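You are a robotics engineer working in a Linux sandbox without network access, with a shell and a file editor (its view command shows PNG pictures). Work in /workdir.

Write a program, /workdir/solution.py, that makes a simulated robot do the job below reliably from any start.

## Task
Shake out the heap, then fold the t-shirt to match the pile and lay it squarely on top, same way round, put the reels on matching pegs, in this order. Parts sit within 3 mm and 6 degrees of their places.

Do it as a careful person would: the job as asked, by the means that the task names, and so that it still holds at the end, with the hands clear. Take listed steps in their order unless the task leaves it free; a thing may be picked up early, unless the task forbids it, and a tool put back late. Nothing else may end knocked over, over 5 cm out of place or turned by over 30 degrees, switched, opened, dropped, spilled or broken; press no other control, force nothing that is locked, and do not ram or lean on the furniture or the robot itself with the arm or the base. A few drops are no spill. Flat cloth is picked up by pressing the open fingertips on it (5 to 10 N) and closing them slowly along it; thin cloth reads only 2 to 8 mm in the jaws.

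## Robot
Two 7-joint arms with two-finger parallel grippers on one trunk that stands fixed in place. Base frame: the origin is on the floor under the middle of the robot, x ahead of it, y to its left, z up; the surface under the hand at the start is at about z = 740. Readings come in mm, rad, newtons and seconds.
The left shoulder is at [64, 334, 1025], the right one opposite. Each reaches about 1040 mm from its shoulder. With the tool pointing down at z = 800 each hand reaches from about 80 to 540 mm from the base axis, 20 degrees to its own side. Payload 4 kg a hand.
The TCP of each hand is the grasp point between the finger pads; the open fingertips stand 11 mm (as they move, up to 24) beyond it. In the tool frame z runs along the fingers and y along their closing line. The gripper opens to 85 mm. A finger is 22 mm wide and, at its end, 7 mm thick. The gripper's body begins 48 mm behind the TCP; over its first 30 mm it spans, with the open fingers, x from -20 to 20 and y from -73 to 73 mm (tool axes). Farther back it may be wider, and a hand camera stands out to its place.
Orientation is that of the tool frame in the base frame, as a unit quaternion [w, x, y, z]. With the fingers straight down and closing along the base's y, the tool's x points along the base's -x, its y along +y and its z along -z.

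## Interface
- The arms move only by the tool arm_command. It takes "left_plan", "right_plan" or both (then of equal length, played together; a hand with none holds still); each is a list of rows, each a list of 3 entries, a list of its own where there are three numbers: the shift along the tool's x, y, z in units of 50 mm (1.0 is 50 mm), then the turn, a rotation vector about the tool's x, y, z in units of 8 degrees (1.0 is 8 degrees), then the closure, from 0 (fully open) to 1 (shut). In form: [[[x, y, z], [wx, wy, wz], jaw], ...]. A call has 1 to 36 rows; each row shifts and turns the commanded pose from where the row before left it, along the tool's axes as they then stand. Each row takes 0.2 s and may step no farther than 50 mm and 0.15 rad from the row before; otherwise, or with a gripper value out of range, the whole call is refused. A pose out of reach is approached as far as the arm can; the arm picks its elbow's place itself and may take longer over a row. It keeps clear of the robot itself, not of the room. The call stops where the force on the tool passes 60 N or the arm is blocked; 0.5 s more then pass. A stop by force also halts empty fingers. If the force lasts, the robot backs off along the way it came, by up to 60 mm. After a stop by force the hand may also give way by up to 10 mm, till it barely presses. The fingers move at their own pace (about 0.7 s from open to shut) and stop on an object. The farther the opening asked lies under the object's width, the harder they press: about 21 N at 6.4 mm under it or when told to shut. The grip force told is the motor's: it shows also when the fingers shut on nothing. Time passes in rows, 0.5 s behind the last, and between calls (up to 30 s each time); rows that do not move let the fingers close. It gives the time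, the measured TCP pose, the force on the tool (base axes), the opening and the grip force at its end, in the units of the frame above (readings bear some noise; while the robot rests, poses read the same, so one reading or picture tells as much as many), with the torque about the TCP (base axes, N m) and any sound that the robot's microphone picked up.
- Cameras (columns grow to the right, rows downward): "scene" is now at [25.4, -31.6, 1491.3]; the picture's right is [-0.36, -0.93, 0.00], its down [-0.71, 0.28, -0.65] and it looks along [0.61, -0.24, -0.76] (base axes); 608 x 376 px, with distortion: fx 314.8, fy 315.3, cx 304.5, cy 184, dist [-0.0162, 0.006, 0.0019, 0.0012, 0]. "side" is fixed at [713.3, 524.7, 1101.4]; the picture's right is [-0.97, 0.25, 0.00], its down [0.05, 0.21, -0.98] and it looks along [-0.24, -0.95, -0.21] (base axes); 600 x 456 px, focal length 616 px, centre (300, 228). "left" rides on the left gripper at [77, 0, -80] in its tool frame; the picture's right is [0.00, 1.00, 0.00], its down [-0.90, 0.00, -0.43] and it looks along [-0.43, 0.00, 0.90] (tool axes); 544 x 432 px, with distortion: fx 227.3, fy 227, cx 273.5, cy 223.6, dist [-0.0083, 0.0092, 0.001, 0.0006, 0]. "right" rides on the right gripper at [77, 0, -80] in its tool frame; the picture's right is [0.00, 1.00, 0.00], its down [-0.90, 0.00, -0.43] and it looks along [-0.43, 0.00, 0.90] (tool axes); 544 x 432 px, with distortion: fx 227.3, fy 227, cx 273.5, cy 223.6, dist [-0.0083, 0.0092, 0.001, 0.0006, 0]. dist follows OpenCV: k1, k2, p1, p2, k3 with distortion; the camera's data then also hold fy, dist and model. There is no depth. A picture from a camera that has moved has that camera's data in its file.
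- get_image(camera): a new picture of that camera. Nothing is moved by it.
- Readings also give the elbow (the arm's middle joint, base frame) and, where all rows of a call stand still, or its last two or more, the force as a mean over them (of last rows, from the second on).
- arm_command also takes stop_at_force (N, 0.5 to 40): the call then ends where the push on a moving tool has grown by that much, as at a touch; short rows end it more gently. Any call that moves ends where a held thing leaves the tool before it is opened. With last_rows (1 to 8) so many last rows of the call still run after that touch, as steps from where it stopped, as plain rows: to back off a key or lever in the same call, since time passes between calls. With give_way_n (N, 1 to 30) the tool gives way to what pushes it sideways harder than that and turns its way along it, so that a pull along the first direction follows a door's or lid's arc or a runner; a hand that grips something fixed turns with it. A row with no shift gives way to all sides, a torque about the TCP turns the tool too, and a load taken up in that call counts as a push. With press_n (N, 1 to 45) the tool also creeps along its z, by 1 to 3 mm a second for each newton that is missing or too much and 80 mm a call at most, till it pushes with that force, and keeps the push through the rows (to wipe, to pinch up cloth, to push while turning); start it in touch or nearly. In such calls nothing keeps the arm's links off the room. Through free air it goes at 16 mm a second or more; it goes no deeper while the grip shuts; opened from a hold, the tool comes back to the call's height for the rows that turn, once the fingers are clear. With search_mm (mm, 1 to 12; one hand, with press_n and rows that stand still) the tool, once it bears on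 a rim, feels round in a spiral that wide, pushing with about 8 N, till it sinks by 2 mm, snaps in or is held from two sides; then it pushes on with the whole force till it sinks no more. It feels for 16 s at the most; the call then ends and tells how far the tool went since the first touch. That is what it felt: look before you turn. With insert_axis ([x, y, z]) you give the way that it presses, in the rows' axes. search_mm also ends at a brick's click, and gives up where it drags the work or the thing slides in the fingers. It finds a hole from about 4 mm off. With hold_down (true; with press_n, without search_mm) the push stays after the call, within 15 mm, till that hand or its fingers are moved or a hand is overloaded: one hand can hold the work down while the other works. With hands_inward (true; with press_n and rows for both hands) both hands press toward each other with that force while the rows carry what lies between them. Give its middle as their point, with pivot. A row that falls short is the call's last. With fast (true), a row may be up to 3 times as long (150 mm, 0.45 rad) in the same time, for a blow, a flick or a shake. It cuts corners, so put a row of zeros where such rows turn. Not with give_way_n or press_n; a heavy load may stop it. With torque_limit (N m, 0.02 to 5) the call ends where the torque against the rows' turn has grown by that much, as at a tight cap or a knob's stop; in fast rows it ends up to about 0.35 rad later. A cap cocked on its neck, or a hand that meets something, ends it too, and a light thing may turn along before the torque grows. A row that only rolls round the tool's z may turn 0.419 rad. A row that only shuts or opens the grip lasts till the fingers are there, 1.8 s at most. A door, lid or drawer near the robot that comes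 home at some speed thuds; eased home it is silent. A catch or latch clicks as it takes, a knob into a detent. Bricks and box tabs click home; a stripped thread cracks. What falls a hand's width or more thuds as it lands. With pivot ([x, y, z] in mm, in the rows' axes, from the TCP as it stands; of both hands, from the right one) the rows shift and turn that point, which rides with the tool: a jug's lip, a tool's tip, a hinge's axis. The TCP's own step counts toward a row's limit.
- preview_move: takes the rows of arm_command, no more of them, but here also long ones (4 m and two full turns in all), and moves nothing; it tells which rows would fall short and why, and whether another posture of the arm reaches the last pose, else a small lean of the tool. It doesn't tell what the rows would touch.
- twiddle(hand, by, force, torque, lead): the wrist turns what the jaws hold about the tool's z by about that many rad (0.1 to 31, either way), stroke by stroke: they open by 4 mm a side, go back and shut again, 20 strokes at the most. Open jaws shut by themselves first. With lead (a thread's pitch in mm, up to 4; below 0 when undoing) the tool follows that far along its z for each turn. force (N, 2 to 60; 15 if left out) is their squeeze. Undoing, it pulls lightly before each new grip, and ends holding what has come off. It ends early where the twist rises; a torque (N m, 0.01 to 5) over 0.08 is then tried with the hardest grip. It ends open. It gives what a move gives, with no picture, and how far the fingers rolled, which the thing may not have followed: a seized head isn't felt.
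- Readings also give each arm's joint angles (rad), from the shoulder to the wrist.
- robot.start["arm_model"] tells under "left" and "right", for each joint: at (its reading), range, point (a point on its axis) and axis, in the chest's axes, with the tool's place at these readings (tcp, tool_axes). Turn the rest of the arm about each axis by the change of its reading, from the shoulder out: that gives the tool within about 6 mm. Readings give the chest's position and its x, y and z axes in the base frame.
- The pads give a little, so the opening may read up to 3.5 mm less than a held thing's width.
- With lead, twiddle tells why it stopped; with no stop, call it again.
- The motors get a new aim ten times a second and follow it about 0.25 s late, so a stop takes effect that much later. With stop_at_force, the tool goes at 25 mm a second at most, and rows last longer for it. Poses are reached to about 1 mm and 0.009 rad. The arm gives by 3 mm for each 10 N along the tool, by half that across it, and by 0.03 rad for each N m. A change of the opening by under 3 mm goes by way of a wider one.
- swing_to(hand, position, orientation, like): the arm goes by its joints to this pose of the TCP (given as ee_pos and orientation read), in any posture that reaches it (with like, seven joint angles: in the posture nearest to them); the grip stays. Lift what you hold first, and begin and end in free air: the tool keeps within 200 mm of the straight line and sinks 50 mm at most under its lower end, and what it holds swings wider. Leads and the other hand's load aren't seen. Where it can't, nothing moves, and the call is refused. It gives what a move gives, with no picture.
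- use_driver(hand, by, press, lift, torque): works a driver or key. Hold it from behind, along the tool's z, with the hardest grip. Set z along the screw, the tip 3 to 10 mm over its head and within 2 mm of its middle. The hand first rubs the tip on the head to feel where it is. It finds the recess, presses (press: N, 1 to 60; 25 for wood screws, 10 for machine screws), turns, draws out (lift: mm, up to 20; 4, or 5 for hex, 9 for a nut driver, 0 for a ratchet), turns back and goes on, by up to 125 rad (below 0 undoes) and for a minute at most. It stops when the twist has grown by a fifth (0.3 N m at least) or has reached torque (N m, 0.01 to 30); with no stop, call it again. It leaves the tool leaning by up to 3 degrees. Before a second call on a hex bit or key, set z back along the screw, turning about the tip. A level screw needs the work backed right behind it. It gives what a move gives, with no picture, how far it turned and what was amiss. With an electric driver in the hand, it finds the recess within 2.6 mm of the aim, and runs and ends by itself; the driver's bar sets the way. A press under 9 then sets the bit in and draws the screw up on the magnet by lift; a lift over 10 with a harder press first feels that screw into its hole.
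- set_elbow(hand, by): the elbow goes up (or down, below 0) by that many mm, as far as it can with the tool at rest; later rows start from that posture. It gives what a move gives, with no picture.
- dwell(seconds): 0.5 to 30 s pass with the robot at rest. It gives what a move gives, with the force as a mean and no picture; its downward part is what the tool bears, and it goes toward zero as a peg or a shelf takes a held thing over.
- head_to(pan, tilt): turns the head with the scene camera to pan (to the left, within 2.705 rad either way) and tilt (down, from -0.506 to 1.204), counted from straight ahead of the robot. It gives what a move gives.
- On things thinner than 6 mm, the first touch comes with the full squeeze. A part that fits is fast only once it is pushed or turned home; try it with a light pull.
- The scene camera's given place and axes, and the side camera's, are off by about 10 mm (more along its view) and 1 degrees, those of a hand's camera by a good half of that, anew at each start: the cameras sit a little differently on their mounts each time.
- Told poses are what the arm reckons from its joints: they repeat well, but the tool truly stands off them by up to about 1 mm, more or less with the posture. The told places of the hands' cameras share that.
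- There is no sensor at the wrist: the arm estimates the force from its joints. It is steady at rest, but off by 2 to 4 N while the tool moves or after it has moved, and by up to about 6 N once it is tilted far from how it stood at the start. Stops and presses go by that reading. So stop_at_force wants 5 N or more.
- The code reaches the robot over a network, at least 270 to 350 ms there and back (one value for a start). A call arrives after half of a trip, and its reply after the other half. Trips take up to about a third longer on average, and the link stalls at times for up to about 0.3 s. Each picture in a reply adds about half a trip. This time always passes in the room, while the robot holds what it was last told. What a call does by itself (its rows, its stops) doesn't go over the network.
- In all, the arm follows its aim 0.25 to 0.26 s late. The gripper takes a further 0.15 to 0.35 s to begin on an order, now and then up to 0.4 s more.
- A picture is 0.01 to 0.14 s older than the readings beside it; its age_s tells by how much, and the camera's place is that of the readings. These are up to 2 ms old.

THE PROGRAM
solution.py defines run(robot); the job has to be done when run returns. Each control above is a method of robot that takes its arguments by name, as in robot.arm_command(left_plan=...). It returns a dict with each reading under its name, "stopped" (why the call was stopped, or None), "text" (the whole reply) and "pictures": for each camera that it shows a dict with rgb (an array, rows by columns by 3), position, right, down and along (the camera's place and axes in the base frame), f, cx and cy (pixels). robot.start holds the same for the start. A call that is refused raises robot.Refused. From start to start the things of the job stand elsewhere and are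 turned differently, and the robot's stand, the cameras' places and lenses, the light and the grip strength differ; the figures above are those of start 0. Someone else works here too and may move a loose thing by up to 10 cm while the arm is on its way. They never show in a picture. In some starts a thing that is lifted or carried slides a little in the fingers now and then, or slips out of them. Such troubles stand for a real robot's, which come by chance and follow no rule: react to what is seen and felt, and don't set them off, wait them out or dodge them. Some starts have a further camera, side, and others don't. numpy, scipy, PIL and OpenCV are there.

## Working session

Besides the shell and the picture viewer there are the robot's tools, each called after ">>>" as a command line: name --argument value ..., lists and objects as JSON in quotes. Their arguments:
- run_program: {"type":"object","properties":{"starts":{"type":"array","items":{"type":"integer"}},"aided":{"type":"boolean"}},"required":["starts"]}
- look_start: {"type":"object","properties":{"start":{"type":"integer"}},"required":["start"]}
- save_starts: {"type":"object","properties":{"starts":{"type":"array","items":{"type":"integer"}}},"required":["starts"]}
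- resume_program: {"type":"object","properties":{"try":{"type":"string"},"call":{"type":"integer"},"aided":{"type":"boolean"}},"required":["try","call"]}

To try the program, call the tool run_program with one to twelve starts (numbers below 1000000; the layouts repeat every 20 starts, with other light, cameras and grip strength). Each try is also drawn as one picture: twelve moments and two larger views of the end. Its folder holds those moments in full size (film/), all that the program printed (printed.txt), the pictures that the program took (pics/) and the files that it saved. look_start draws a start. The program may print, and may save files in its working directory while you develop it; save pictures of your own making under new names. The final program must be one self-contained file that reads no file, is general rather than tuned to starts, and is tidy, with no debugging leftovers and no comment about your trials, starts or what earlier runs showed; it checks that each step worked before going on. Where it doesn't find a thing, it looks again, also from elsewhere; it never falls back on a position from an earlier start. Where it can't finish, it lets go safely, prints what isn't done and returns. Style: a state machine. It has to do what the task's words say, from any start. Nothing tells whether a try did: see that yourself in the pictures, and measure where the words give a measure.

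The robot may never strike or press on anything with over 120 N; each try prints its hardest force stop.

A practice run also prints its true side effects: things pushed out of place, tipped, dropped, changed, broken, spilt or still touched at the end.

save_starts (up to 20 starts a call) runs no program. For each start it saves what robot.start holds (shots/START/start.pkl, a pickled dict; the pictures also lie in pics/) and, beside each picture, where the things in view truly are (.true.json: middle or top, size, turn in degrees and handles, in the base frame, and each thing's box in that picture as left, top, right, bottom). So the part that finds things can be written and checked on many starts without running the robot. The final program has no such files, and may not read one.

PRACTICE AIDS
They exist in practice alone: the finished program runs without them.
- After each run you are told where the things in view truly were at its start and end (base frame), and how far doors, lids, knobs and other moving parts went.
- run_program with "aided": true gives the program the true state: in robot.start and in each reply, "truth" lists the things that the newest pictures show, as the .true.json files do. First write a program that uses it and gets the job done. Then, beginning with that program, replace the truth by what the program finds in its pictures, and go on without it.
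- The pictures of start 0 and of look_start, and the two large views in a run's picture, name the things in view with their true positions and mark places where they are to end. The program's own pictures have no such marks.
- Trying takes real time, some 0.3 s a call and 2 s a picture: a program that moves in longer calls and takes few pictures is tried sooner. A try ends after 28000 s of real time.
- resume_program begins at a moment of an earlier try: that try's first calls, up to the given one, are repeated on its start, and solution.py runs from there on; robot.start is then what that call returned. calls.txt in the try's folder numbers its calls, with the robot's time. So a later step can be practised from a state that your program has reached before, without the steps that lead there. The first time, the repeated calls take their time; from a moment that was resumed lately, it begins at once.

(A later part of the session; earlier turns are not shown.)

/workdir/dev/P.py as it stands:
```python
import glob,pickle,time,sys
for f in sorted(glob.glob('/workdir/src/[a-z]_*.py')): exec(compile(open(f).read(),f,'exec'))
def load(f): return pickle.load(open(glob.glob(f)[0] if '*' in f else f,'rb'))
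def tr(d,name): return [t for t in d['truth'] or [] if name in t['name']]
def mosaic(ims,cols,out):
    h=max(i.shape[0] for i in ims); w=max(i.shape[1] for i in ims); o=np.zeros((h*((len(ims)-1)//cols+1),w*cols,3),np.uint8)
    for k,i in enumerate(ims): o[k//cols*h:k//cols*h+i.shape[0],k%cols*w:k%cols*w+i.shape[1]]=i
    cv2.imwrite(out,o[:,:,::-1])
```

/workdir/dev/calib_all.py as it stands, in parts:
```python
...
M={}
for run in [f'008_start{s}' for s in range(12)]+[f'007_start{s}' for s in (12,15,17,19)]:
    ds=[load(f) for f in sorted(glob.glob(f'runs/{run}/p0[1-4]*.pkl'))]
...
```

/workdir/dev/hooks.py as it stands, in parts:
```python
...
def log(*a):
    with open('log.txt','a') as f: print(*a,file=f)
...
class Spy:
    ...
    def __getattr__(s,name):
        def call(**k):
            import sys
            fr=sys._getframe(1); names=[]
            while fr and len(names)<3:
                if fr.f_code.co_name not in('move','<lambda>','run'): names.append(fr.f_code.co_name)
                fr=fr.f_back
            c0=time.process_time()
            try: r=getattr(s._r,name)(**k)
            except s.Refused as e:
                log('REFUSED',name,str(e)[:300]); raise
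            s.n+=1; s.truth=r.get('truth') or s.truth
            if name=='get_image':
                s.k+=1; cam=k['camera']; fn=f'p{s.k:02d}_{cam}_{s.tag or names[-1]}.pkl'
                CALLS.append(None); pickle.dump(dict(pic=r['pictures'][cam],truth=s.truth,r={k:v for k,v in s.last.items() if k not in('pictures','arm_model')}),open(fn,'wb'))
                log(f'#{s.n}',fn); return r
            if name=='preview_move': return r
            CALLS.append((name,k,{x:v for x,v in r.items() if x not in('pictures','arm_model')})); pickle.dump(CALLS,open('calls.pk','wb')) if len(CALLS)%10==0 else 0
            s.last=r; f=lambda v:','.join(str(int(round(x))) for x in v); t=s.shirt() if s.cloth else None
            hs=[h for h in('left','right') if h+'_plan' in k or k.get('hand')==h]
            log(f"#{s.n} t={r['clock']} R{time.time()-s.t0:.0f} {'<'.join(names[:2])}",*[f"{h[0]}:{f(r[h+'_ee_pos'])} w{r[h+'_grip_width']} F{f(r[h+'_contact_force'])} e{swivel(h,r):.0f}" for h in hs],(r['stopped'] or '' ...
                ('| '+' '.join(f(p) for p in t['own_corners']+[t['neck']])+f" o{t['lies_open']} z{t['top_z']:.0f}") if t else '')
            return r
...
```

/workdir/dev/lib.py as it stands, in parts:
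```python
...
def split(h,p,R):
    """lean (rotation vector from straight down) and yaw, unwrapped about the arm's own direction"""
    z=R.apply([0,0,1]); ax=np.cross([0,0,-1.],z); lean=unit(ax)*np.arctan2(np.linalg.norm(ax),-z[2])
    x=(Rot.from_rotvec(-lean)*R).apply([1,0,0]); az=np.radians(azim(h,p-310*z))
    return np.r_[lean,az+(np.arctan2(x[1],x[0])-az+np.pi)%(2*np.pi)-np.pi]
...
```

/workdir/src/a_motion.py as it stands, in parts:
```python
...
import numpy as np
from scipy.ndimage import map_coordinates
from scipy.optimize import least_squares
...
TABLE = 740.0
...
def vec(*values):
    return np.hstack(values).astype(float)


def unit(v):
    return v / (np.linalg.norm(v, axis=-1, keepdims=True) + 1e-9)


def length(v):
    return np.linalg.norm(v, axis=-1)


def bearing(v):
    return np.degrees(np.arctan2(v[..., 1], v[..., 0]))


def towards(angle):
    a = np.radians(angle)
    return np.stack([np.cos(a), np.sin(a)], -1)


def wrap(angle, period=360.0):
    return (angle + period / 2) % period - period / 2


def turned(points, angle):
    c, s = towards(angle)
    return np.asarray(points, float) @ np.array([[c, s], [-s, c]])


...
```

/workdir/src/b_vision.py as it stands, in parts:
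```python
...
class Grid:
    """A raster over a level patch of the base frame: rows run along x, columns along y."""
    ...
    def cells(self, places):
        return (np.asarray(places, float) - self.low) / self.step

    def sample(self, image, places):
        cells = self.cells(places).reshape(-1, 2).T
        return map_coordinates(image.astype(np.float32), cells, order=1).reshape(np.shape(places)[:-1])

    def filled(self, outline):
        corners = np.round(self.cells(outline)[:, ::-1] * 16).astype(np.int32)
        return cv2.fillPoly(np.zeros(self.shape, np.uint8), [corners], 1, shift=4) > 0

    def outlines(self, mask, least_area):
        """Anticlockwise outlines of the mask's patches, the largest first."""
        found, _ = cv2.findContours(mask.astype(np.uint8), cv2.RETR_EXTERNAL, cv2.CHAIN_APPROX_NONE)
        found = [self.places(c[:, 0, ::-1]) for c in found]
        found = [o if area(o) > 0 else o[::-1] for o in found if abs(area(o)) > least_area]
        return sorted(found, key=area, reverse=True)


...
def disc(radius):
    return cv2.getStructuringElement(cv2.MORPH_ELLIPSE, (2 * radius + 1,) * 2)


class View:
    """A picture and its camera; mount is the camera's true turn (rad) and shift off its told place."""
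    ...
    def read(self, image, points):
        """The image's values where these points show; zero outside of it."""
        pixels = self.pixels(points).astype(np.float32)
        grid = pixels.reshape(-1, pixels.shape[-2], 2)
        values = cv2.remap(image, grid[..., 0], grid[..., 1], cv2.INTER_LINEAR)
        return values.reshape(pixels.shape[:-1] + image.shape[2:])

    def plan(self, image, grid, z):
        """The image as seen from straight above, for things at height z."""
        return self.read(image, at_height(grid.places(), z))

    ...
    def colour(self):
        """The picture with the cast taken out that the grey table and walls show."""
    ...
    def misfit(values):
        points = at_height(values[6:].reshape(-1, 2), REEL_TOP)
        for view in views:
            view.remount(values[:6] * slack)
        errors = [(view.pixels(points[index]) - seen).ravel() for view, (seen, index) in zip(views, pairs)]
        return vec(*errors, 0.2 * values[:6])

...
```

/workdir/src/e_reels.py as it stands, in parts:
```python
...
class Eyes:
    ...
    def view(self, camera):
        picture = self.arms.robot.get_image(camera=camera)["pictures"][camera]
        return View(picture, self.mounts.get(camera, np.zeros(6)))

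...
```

View /workdir/v/a.png

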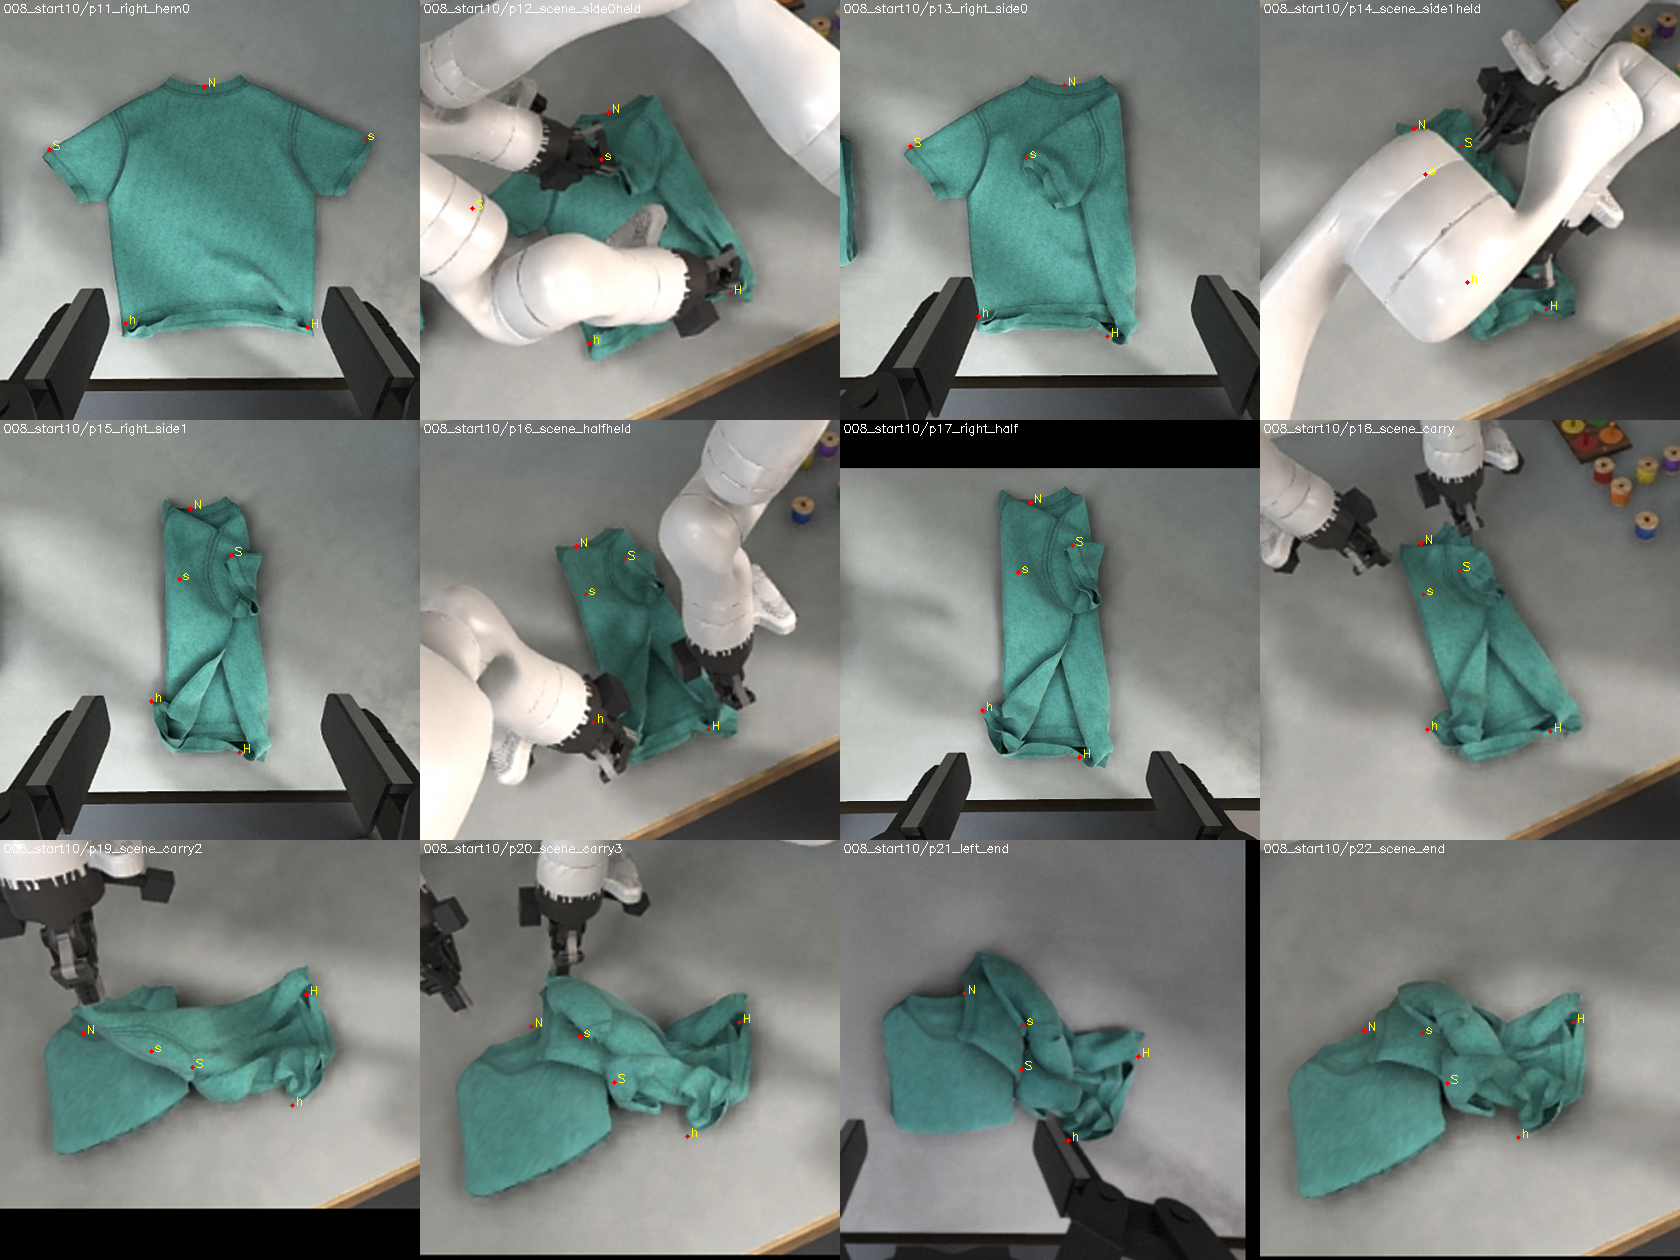

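View /workdir/v/b.png

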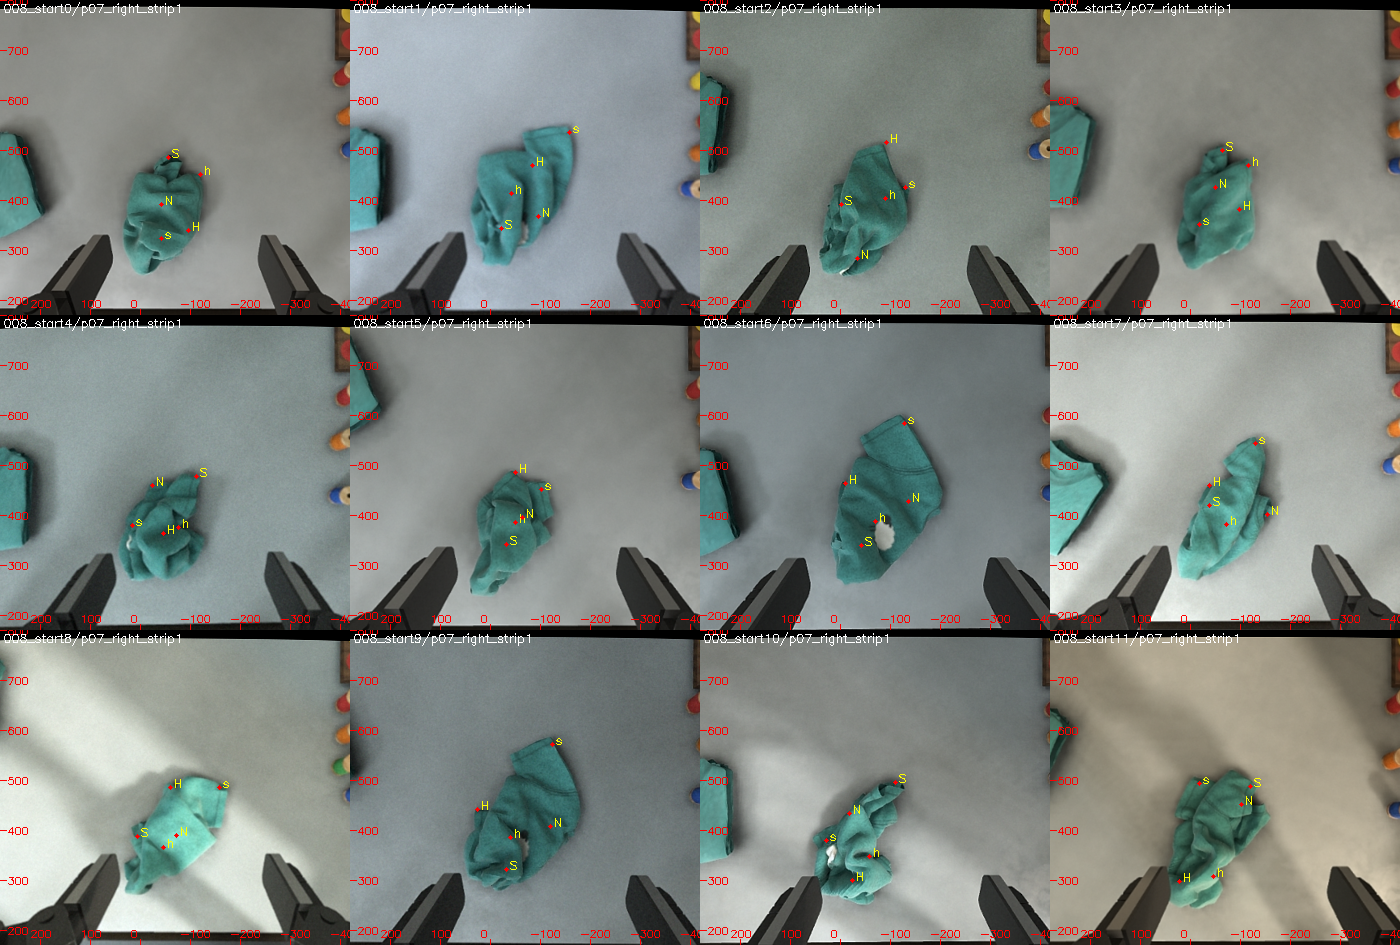

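View /workdir/v/c.png

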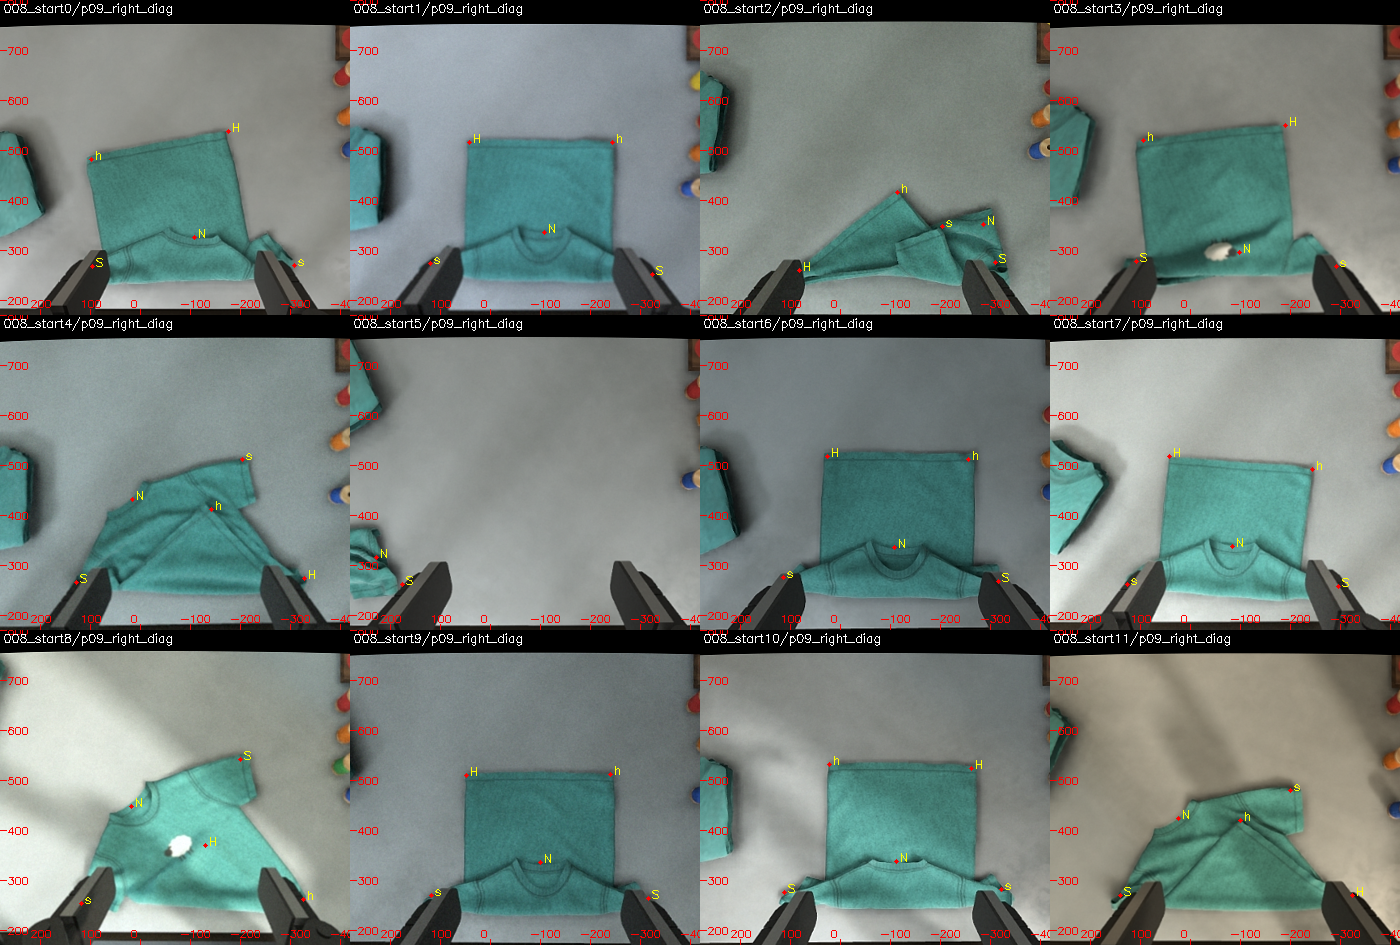

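```bash
cd /workdir; cat > src/c_cloth.py <<'E'


# ---------------------------------------------------------------------------------------------
# Cloth. In a garment's own frame, d runs from the collar's corners toward the hem and u across.
# ---------------------------------------------------------------------------------------------

SHIRT_LENGTH, HEM_WIDTH = 385.0, 274.0
NECK_CORNER, SHOULDER_SEAM = (0.0, 48.0), (46.0, 122.0)
CLOTH_LEVEL = TABLE + 4
PILE_TOP = TABLE + 41
PILE_LENGTH, PILE_WIDTH = 199.0, 180.0
CLOTH_GRID = Grid((150, -520), (900, 560), 2.0)


class Frame:
    """A garment's frame on the table."""

    def __init__(self, origin, angle):
        self.origin, self.angle = np.array(origin, float), wrap(angle)
        self.along, self.across = towards(angle), towards(angle + 90)

    def place(self, d, u):
        return self.origin + d * self.along + u * self.across

    def local(self, places):
        return turned(places - self.origin, -self.angle)


def teal(view):
    """How much each pixel has the colour of the shirts, from 0 to 1."""
    red, green, blue = np.moveaxis(np.log(view.colour + 4), -1, 0)
    return np.clip((green - red) / 0.44, 0, 1) * (np.abs(green - blue) < 0.22)


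def cloth_outlines(view, z=CLOTH_LEVEL):
    mask = (view.plan(teal(view), CLOTH_GRID, z) > 0.5).astype(np.uint8)
    return CLOTH_GRID.outlines(cv2.morphologyEx(mask, cv2.MORPH_OPEN, disc(2)), 6000)


def shows_print(view):
    """Whether the pale print of the shirt's front shows, with cloth on all sides of it."""
    cloth = teal(view) > 0.5
    light = view.colour[..., 0]
    holes = (binary_fill_holes(cloth) & ~cloth).astype(np.uint8)
    count, labels, stats, _ = cv2.connectedComponentsWithStats(holes)
    for k in range(1, count):
        spot = labels == k
        if 25 < stats[k, cv2.CC_STAT_AREA] < 900:
            around = (cv2.dilate(spot.astype(np.uint8), disc(4)) > 0) & cloth
            if np.percentile(light[spot], 70) > 2.2 * np.median(light[around]):
                return True
    return False


def resampled(line, step):
    run = vec(0, np.cumsum(length(np.diff(line, axis=0))))
    stops = np.linspace(0, run[-1], int(run[-1] / step) + 1)
    return np.stack([np.interp(stops, run, line[:, k]) for k in (0, 1)], -1)


def inward_at(outline, tip, reach=55):
    """The direction from a point of the outline into the cloth."""
    places = Grid.around(tip, reach, 3).places().reshape(-1, 2)
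    inside = CLOTH_GRID.sample(CLOTH_GRID.filled(outline), places) * (length(places - tip) < reach)
    return unit(inside @ (places - tip))


def farthest(outline, place):
    return outline[np.argmax(length(outline - place))]


def longest_span(outline):
    hull = cv2.convexHull(outline.astype(np.float32))[:, 0].astype(float)
    spans = length(hull[:, None] - hull)
    return hull[list(np.unravel_index(np.argmax(spans), spans.shape))]


def find_hem(outline):
    """The ends of a straight edge as long as the hem with square corners, or None."""
    line = resampled(np.vstack([outline, outline[:1]]), 3)[:-1]
    ahead, behind = unit(np.roll(line, -8, 0) - line), unit(line - np.roll(line, 8, 0))
    bend = wrap(bearing(ahead) - bearing(behind))
    corners = np.flatnonzero((bend > 45) & (bend == maximum_filter1d(bend, 15, mode="wrap")))
    best = (1.0, None)
    for first, last in itertools.permutations(corners, 2):
        run = np.roll(line, -first, 0)
        count = (last - first) % len(line)
        width = length(run[count] - run[0])
        if not -32 < width - HEM_WIDTH < 20 or count * 3 > 1.3 * width:
            continue
        local = Frame(run[0], bearing(run[count] - run[0])).local(run)
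        crooked = np.std(local[4:count - 3, 1])
        sides = [local[-40:-4], local[count + 4:count + 40] - (width, 0)]
        skew = sorted(np.mean(np.abs(side[:, 0])) + 99 * (side[:, 1].max() < 75) for side in sides)
        cost = min(max(skew[1] / 16, crooked / 7),
                   max(0.5 + skew[0] / 24, crooked / 2.5, abs(width - HEM_WIDTH + 3) / 22))
        best = min(best, (cost, run[[0, count]]), key=lambda entry: entry[0])
    return best[1]


def fit_frame(outline, model, guess):
    """Lays the model's points onto the outline; returns the frame and each point's distance."""
    tree = cKDTree(resampled(np.vstack([outline, outline[:1]]), 0.7))
    middle = model.mean(0)

    def gaps(values):
        return tree.query(values[:2] + turned(model - middle, values[2]))[0]

    values = vec(guess.place(*middle), guess.angle)
    for scale in (12, 3):
        values = least_squares(gaps, values, loss="cauchy", f_scale=scale, diff_step=None, max_nfev=30,
                               jac=lambda v: np.stack([gaps(v + h) - gaps(v - h) for h in np.eye(3) / 2], -1)).x
    return Frame(values[:2] - turned(middle, values[2]), values[2]), gaps(values)


def collar_model(reaches):
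    """The outline of the collar and of the shoulders out to these two values of u."""
    half = np.array([(14, 0), (12, 25), NECK_CORNER, SHOULDER_SEAM])
    line = resampled(np.vstack([half[::-1] * (1, -1), half[1:]]), 4)
    return line[(line[:, 1] > reaches[0]) & (line[:, 1] < reaches[1])]


def flat_frame(outline, hem):
    """The frame of a shirt that lies flat and square behind this hem, or None."""
    middle, angle = hem.mean(0), bearing(hem[1] - hem[0]) - 90
    guess = Frame(middle - SHIRT_LENGTH * towards(angle), angle)
    collar, gaps = fit_frame(outline, collar_model((-112, 112)), guess)
    frame = Frame(collar.origin, bearing(middle - collar.origin))
    square = max(abs(wrap(frame.angle - other)) for other in (angle, collar.angle)) < 6
    whole = abs(length(middle - frame.origin) - SHIRT_LENGTH) < 16 and length(hem[1] - hem[0]) > HEM_WIDTH - 16
    return frame if square and whole and np.percentile(gaps, 90) < 5 else None


def pile_frame(outline):
    """The frame of a folded shirt with this outline, and the mean misfit."""
    slope = np.interp(PILE_WIDTH / 2, *zip(NECK_CORNER[::-1], SHOULDER_SEAM[::-1]))
    half = np.array([(4, 0), NECK_CORNER, (slope, PILE_WIDTH / 2), (PILE_LENGTH, PILE_WIDTH / 2), (PILE_LENGTH, 0)])
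    model = resampled(np.vstack([half, half[::-1] * (1, -1)]), 5)
    centre, _, angle = cv2.minAreaRect(outline.astype(np.float32))
    fits = [fit_frame(outline, model, Frame(centre - PILE_LENGTH / 2 * towards(angle + turn), angle + turn))
            for turn in (0, 90, 180, 270)]
    return min(((frame, gaps.mean()) for frame, gaps in fits), key=lambda fit: fit[1])
E
sed -i 's/from scipy.ndimage import map_coordinates/from scipy.ndimage import binary_fill_holes, map_coordinates, maximum_filter1d/' src/a_motion.py
cat > dev/t.py <<'E'
from P import *
M=pickle.load(open('/workdir/dev/mounts.pkl','rb'))
ims=[]
def px(p): return tuple(int(x) for x in ((280-p[1])/2.5,(800-p[0])/2.5))
for f in sorted(sum([glob.glob(f'/workdir/runs/008_start*/p*_right_{t}.pkl') for t in('diag','sleeves','hem0','hem1')],[])):
    d=load(f); v=View(d['pic'],M[f.split('/')[-2]]); t0=time.time()
    g=Grid((170,-420),(800,280),2.5); im=np.ascontiguousarray(v.plan(v.rgb,g,744)[::-1,::-1])
    c=np.array(tr(d,'mended')[0]['centre'][:2]); os_=cloth_outlines(v)
    o=min(os_,key=lambda o:length(o.mean(0)-c)); cv2.polylines(im,[np.array([px(p) for p in o])],True,(255,255,0),1)
    h=find_hem(o); fr=None
    if h is not None:
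        cv2.line(im,px(h[0]),px(h[1]),(255,0,0),2); fr=flat_frame(o,h)
        if fr: cv2.line(im,px(fr.place(0,0)),px(fr.place(385,0)),(0,0,255),1)
    cv2.putText(im,f.split('start')[1][:-4].replace('_right','')+(' PRINT' if shows_print(v) else ''),(3,12),0,0.4,(255,0,255)); ims.append(im)
print(time.time()-t0)
mosaic(ims,7,'/workdir/v/a.png')
ims=[]
for f in sorted(glob.glob('/workdir/runs/008_start*/p*_scene_hem0hang.pkl')):
    v=View(load(f)['pic']); im=v.rgb[40:340,130:480].copy(); cv2.putText(im,f.split('start')[1][:6]+(' PRINT' if shows_print(v) else ''),(3,12),0,0.5,(255,0,255)); ims.append(im)
mosaic(ims,4,'/workdir/v/c.png')
E
cd dev; python3 t.py
```

```text
0.06696653366088867
```

View /workdir/v/a.png

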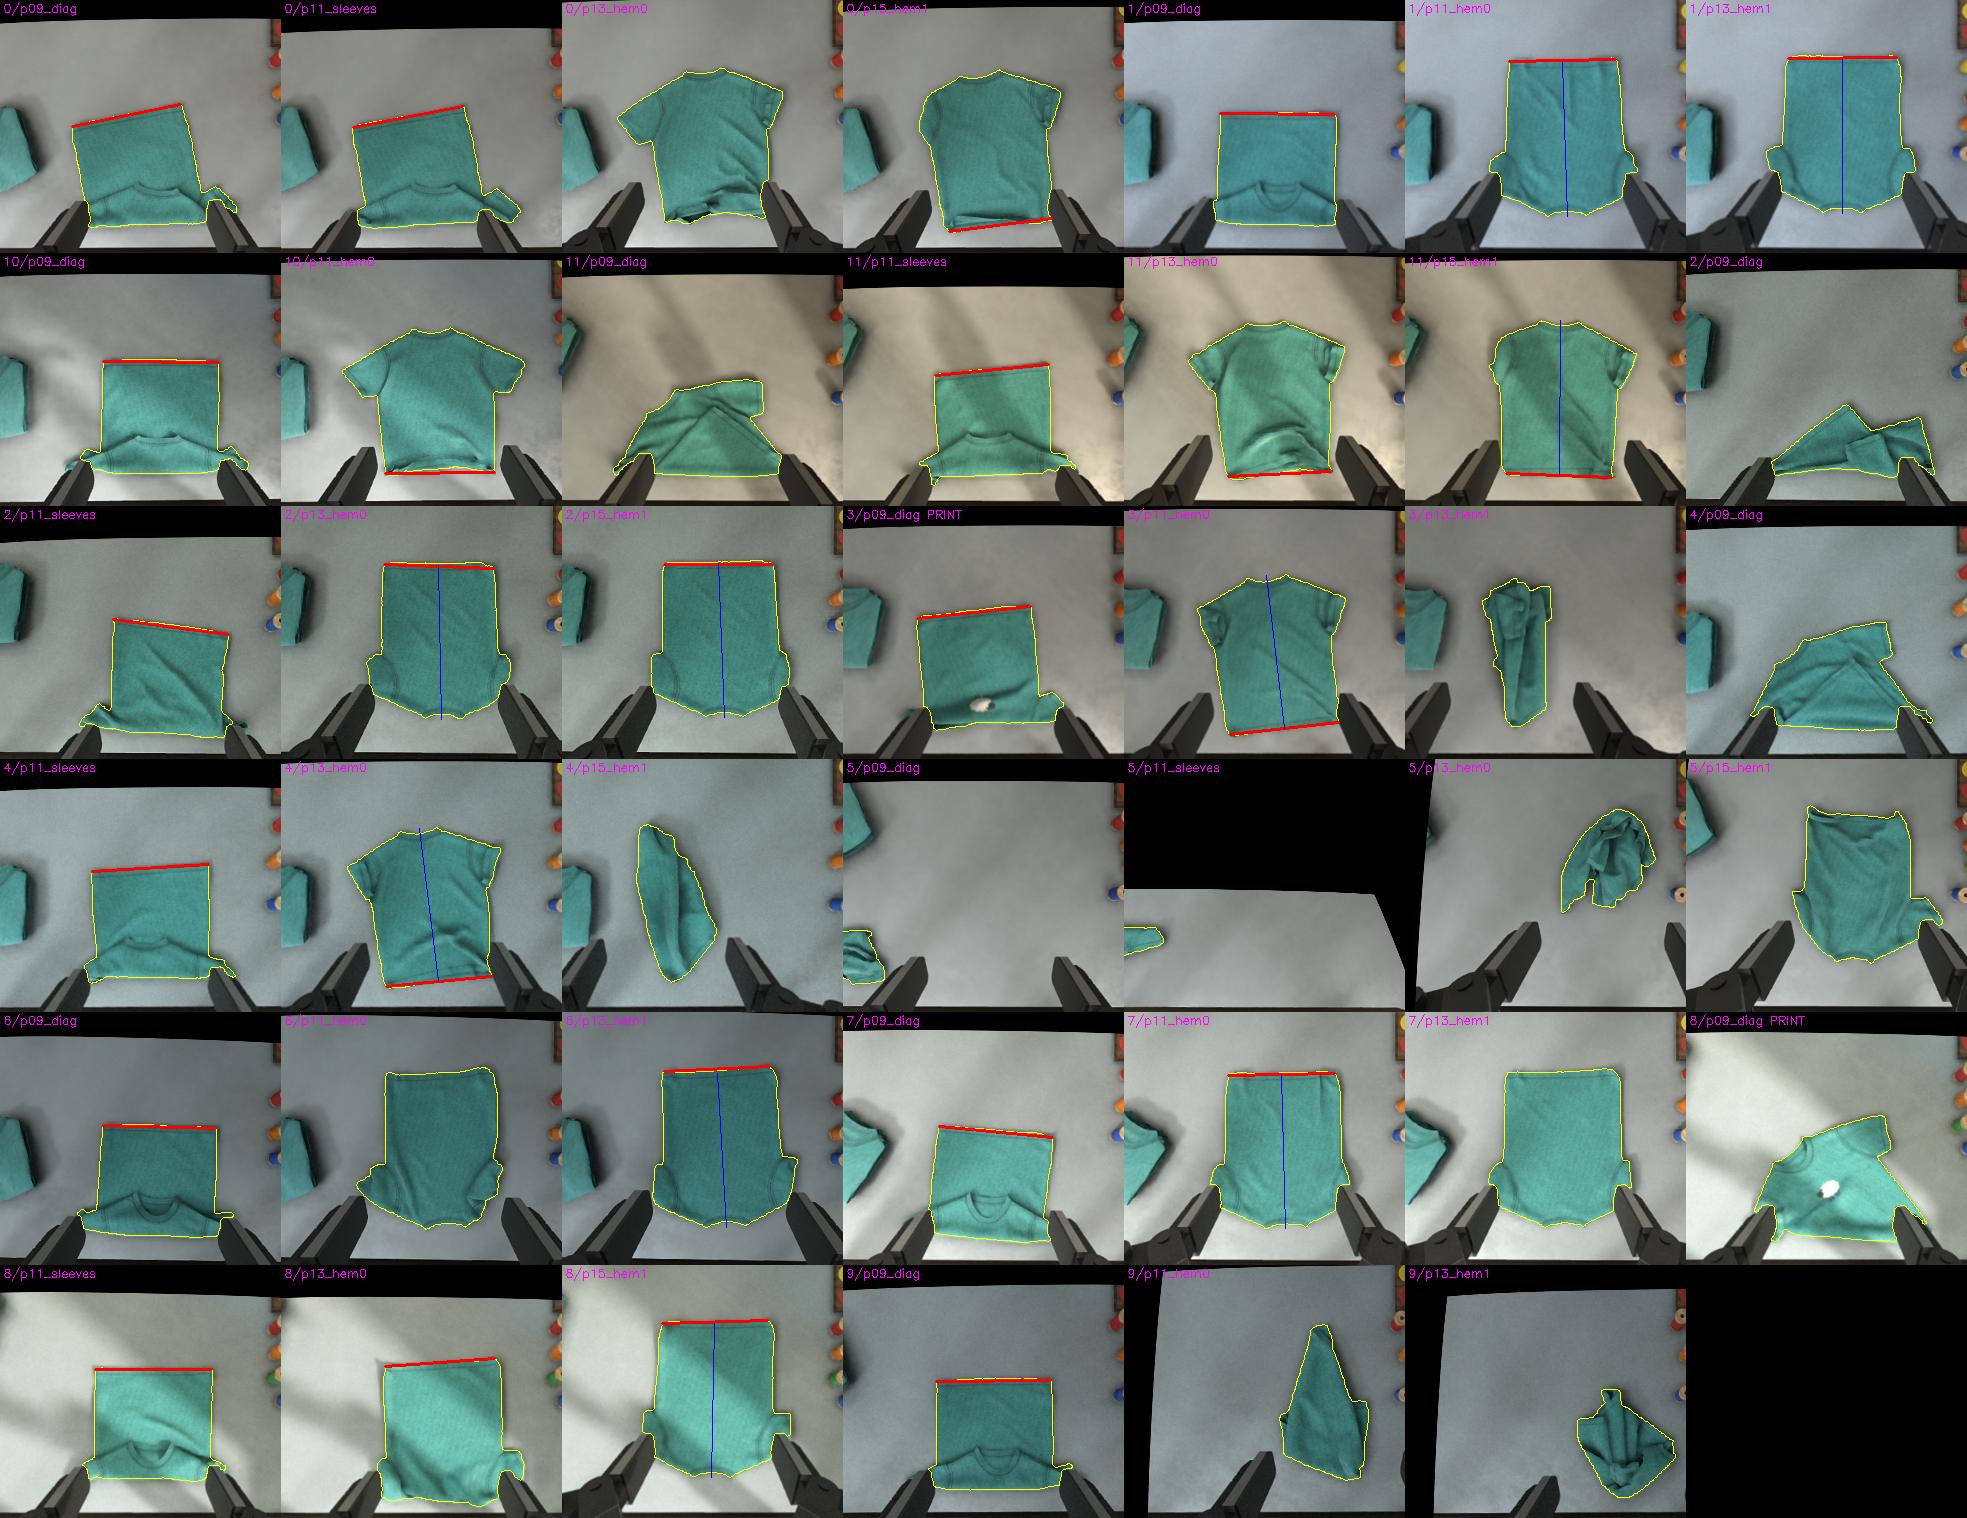

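View /workdir/v/c.png

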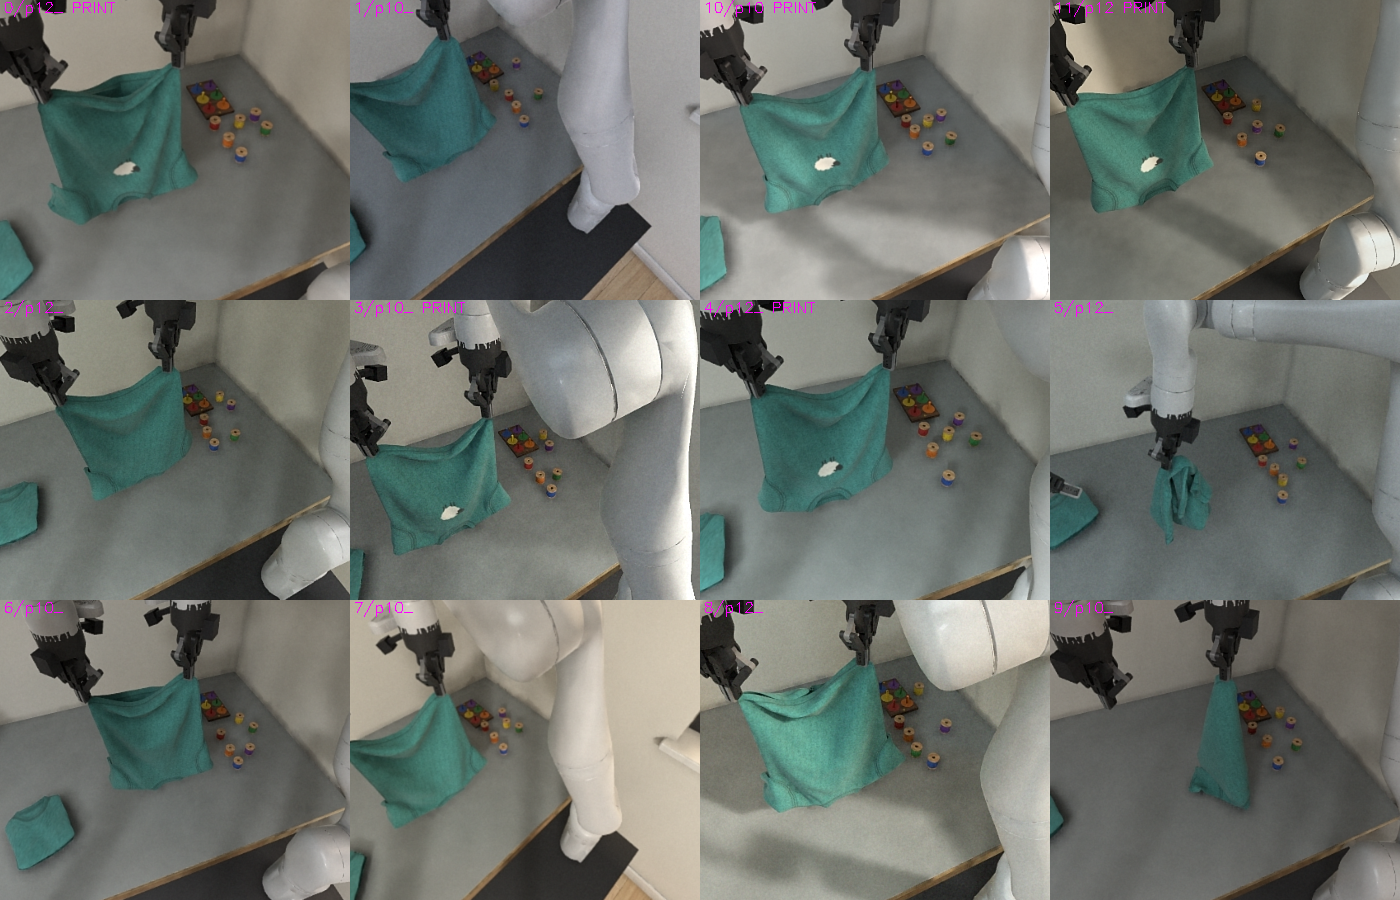

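```bash
cd /workdir; python3 - <<'E'
import re
p='src/c_cloth.py'; s=open(p).read()
a=s.index('def find_hem'); b=s.index('def fit_frame')
s=s[:a]+'''def find_hem(outline):
    """The ends of a straight edge as long as the hem with square corners, or None."""
    line = resampled(np.vstack([outline, outline[:1]]), 3)[:-1]
    ahead, behind = unit(np.roll(line, -10, 0) - line), unit(line - np.roll(line, 10, 0))
    bend = wrap(bearing(ahead) - bearing(behind))
    corners = np.flatnonzero((bend > 45) & (bend == maximum_filter1d(bend, 15, mode="wrap")))
    best = (1.0, None)
    for first, last in itertools.permutations(corners, 2):
        run = np.roll(line, -first, 0)
        count = (last - first) % len(line)
        span = length(run[count] - run[0])
        if not -45 < span - HEM_WIDTH < 20 or count * 3 > 1.3 * span:
            continue
        edge = Frame(run[0], bearing(run[count - 5] - run[5]))
        local = edge.local(run)
        level, crooked = np.median(local[5:count - 4, 1]), np.std(local[5:count - 4, 1])
        sides = [local[-36:-5], local[count + 6:count + 37]]
        skew = sorted(np.ptp(side[:, 0]) + 99 * (np.ptp(side[:, 1]) < 60) for side in sides)
        ends = np.array([min(sides[0][-8:, 0].mean(), 0), max(sides[1][:8, 0].mean(), local[count, 0])])
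        cost = max(skew[1] / 24, crooked / 7, abs(np.ptp(ends) - HEM_WIDTH) / 35)
        if skew[1] > 24:
            ends = np.clip(ends, -6, local[count, 0] + 6)
            cost = max(0.5 + skew[0] / 32, crooked / 2.5, abs(np.ptp(ends) - HEM_WIDTH) / 24)
        best = min(best, (cost, edge.place(ends[:, None], level)), key=lambda entry: entry[0])
    return best[1]


'''+s[b:]
s=s.replace(", diff_step=None","")
open(p,'w').write(s)
E
cat > dev/t.py <<'E'
from P import *
M=pickle.load(open('/workdir/dev/mounts.pkl','rb'))
for f in sorted(sum([glob.glob(f'/workdir/runs/008_start*/p*_right_{t}.pkl') for t in('diag','sleeves','hem0','hem1','strip1','strip2','heap')],[])):
    d=load(f); v=View(d['pic'],M[f.split('/')[-2]]); t=tr(d,'mended')[0]
    c=np.array(t['centre'][:2]); os_=cloth_outlines(v)
    o=min(os_,key=lambda o:length(o.mean(0)-c)); h=find_hem(o); C=np.array(t['own_corners'])[:2,:2]
    if h is not None: print(f.split('start')[1][:-4].replace('_right',''),np.round(length(h[:,None]-C).min(1)),round(length(h[0]-h[1])),'FLAT' if flat_frame(o,h) else '',end=' | ')
print()
for s in range(12):
    d=load(f'/workdir/runs/008_start{s}/p*_right_pile.pkl'); v=View(d['pic'],M[f'008_start{s}']); t=max(tr(d,'folded'),key=lambda t:t['centre'][2])
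    o=min(cloth_outlines(v,PILE_TOP-4),key=lambda o:length(o.mean(0)-t['centre'][:2])); fr,m=pile_frame(o)
    print(s,t['centre'],t['yaw'],(fr.place(99.5,0)-t['centre'][:2]).round(1),round(wrap(fr.angle-t['yaw']+90),1),round(m,1))
import json
for s in range(20):
    T=json.load(open(glob.glob(f'/workdir/shots/{s}/pics/*scene*.true.json')[0])); T=T if isinstance(T,list) else T['things']
    print(s,[(t['centre'],t['yaw']) for t in T if 'folded' in t['name']],end='; ')
E
cd dev; python3 t.py
```

```text
0/p09_diag [3. 8.] 286  | 0/p11_sleeves [4. 6.] 287  | 0/p15_hem1 [22.  1.] 268 FLAT | 1/p08_strip2 [14. 16.] 292  | 1/p09_diag [280.   5.] 280  | 1/p11_hem0 [13.  4.] 275 FLAT | 1/p13_hem1 [19. 13.] 285 FLAT | 10/p09_diag [9. 3.] 290  | 10/p11_hem0 [16. 12.] 276  | 11/p11_sleeves [1. 3.] 290  | 11/p13_hem0 [12.  6.] 258 FLAT | 11/p15_hem1 [16. 12.] 276 FLAT | 2/p11_sleeves [13. 10.] 290  | 2/p13_hem0 [12. 10.] 280 FLAT | 2/p15_hem1 [14. 12.] 279 FLAT | 3/p09_diag [4. 7.] 289  | 3/p11_hem0 [9. 4.] 281 FLAT | 4/p11_sleeves [5. 4.] 294  | 4/p13_hem0 [11.  7.] 270 FLAT | 6/p09_diag [7. 5.] 286  | 6/p11_hem0 [15. 10.] 271 FLAT | 6/p13_hem1 [10.  5.] 286 FLAT | 7/p09_diag [2. 1.] 289  | 7/p11_hem0 [12.  5.] 279 FLAT | 7/p13_hem1 [17. 10.] 287 FLAT | 8/p11_sleeves [6. 3.] 292  | 8/p13_hem0 [14. 21.] 291  | 8/p15_hem1 [14. 24.] 283 FLAT | 9/p09_diag [5. 5.] 287  | 9/p13_hem1 [245.  17.] 248  | 
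0 [426.0, 275.0, 770.0] -67.0 [4.4 5.6] -3.8 10.3
1 [437.0, 274.0, 770.0] -86.0 [  7.8 -10. ] 1.4 9.5
2 [545.0, 290.0, 770.0] -93.0 [  6.7 -14.8] 1.4 10.2
3 [496.0, 260.0, 770.0] -97.0 [ 1.6 -5. ] 9.4 10.1
4 [436.0, 281.0, 770.0] -88.0 [5.5 3.4] -5.1 9.8
5 [644.0, 299.0, 770.0] -61.0 [-13.7  -1. ] 176.5 9.6
6 [423.0, 274.0, 770.0] -72.0 [ 5.4 -5. ] 7.5 9.6
7 [441.0, 268.0, 770.0] -120.0 [ -0.2 -12.8] 2.8 8.9
8 [667.0, 368.0, 770.0] -105.0 [  0.7 -16.8] 1.6 9.9
9 [556.0, 352.0, 770.0] -66.0 [  8.1 -11.7] 1.7 10.0
10 [441.0, 283.0, 770.0] -85.0 [ 4.5 -1.5] 7.0 9.9
11 [556.0, 329.0, 770.0] -110.0 [  1.3 -15.7] 2.5 9.6
0 []; 1 [([437.0, 274.0, 770.0], -86.0), ([443.0, 280.0, 750.0], -89.0)]; 2 []; 3 [([496.0, 260.0, 770.0], -97.0), ([501.0, 265.0, 750.0], -100.0)]; 4 []; 5 []; 6 []; 7 [([441.0, 268.0, 770.0], -120.0), ([443.0, 272.0, 750.0], -122.0)]; 8 []; 9 []; 10 [([441.0, 283.0, 770.0], -85.0), ([447.0, 290.0, 750.0], -88.0)]; 11 []; 12 []; 13 []; 14 []; 15 []; 16 []; 17 []; 18 [([552.0, 294.0, 770.0], -60.0)]; 19 []; 
```

```bash
cd /workdir; sed -i 's/SHIRT_LENGTH, HEM_WIDTH = 385.0, 274.0/SHIRT_LENGTH, HEM_WIDTH = 385.0, 282.0/' src/c_cloth.py; cat > dev/t.py <<'E'
from P import *
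ims=[]
for f in sorted(glob.glob('/workdir/runs/007_start1[2579]/p1[45]*')):
    d=load(f); v=View(d['pic']); t=max(tr(d,'folded'),key=lambda t:t['centre'][2]); c=np.array(t['centre'])
    print(f[-40:],v.place.round(),[(x['centre'],x['yaw'],x['size']) for x in tr(d,'folded')])
    g=Grid.around(c,170,1.0); im=np.ascontiguousarray(v.plan(v.rgb,g,PILE_TOP-4)[::-1,::-1]); px=lambda p:np.round(340-g.cells(p))[...,::-1].astype(np.int32)
    o=min(cloth_outlines(v,PILE_TOP-4),key=lambda o:length(o.mean(0)-c[:2])); fr,m=pile_frame(o)
    T=Frame(c[:2],t['yaw']-90); cv2.polylines(im,[px(np.array([T.place(a*99.5,b*90) for a,b in((1,1),(1,-1),(-1,-1),(-1,1))]))],True,(255,0,0))
    cv2.polylines(im,[px(o)],True,(255,255,0)); print((fr.place(99.5,0)-c[:2]).round(1),round(wrap(fr.angle-t['yaw']+90),1),round(m,1)); ims.append(im)
mosaic(ims,4,'/workdir/v/a.png')
E
cd dev; python3 t.py
```

```text
kdir/runs/007_start12/p14_left_pile0.pkl [ 626.  299. 1040.] [([663.0, 351.0, 770.0], -87.0, [180.0, 199.0, 20.0]), ([669.0, 356.0, 750.0], -90.0, [180.0, 199.0, 20.0])]
[  2.2 -20.5] -87.9 19.0
kdir/runs/007_start12/p15_left_pile1.pkl [549. 377. 980.] [([663.0, 351.0, 770.0], -87.0, [180.0, 199.0, 20.0]), ([669.0, 356.0, 750.0], -90.0, [180.0, 199.0, 20.0])]
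[-6.5  7.9] -1.6 7.3
kdir/runs/007_start15/p14_left_pile0.pkl [ 628.  299. 1040.] [([623.0, 299.0, 770.0], -55.0, [180.0, 199.0, 20.0]), ([623.0, 303.0, 750.0], -57.0, [180.0, 199.0, 20.0])]
[14.1 -1.3] 2.9 9.9
kdir/runs/007_start15/p15_left_pile1.pkl [551. 379. 980.] [([623.0, 299.0, 770.0], -55.0, [180.0, 199.0, 20.0]), ([623.0, 303.0, 750.0], -57.0, [180.0, 199.0, 20.0])]
[ 4.1 11.8] 1.0 6.1
kdir/runs/007_start17/p14_left_pile0.pkl [ 504.  275. 1041.] [([426.0, 277.0, 770.0], -67.0, [180.0, 199.0, 20.0]), ([428.0, 288.0, 750.0], -69.0, [180.0, 199.0, 20.0])]
[-1.1  9.7] -1.7 10.7
kdir/runs/007_start17/p15_left_pile1.pkl [425. 354. 980.] [([426.0, 277.0, 770.0], -67.0, [180.0, 199.0, 20.0]), ([428.0, 288.0, 750.0], -69.0, [180.0, 199.0, 20.0])]
[6.3 5. ] 0.0 10.7
kdir/runs/007_start19/p14_left_pile0.pkl [ 628.  296. 1040.] [([610.0, 389.0, 770.0], -97.0, [180.0, 199.0, 20.0]), ([615.0, 393.0, 750.0], -100.0, [180.0, 199.0, 20.0])]
[ 11.1 -10.9] 1.2 10.2
kdir/runs/007_start19/p15_left_pile1.pkl [549. 378. 980.] [([610.0, 389.0, 770.0], -97.0, [180.0, 199.0, 20.0]), ([615.0, 393.0, 750.0], -100.0, [180.0, 199.0, 20.0])]
[-17.3  13.8] 177.1 18.3
```

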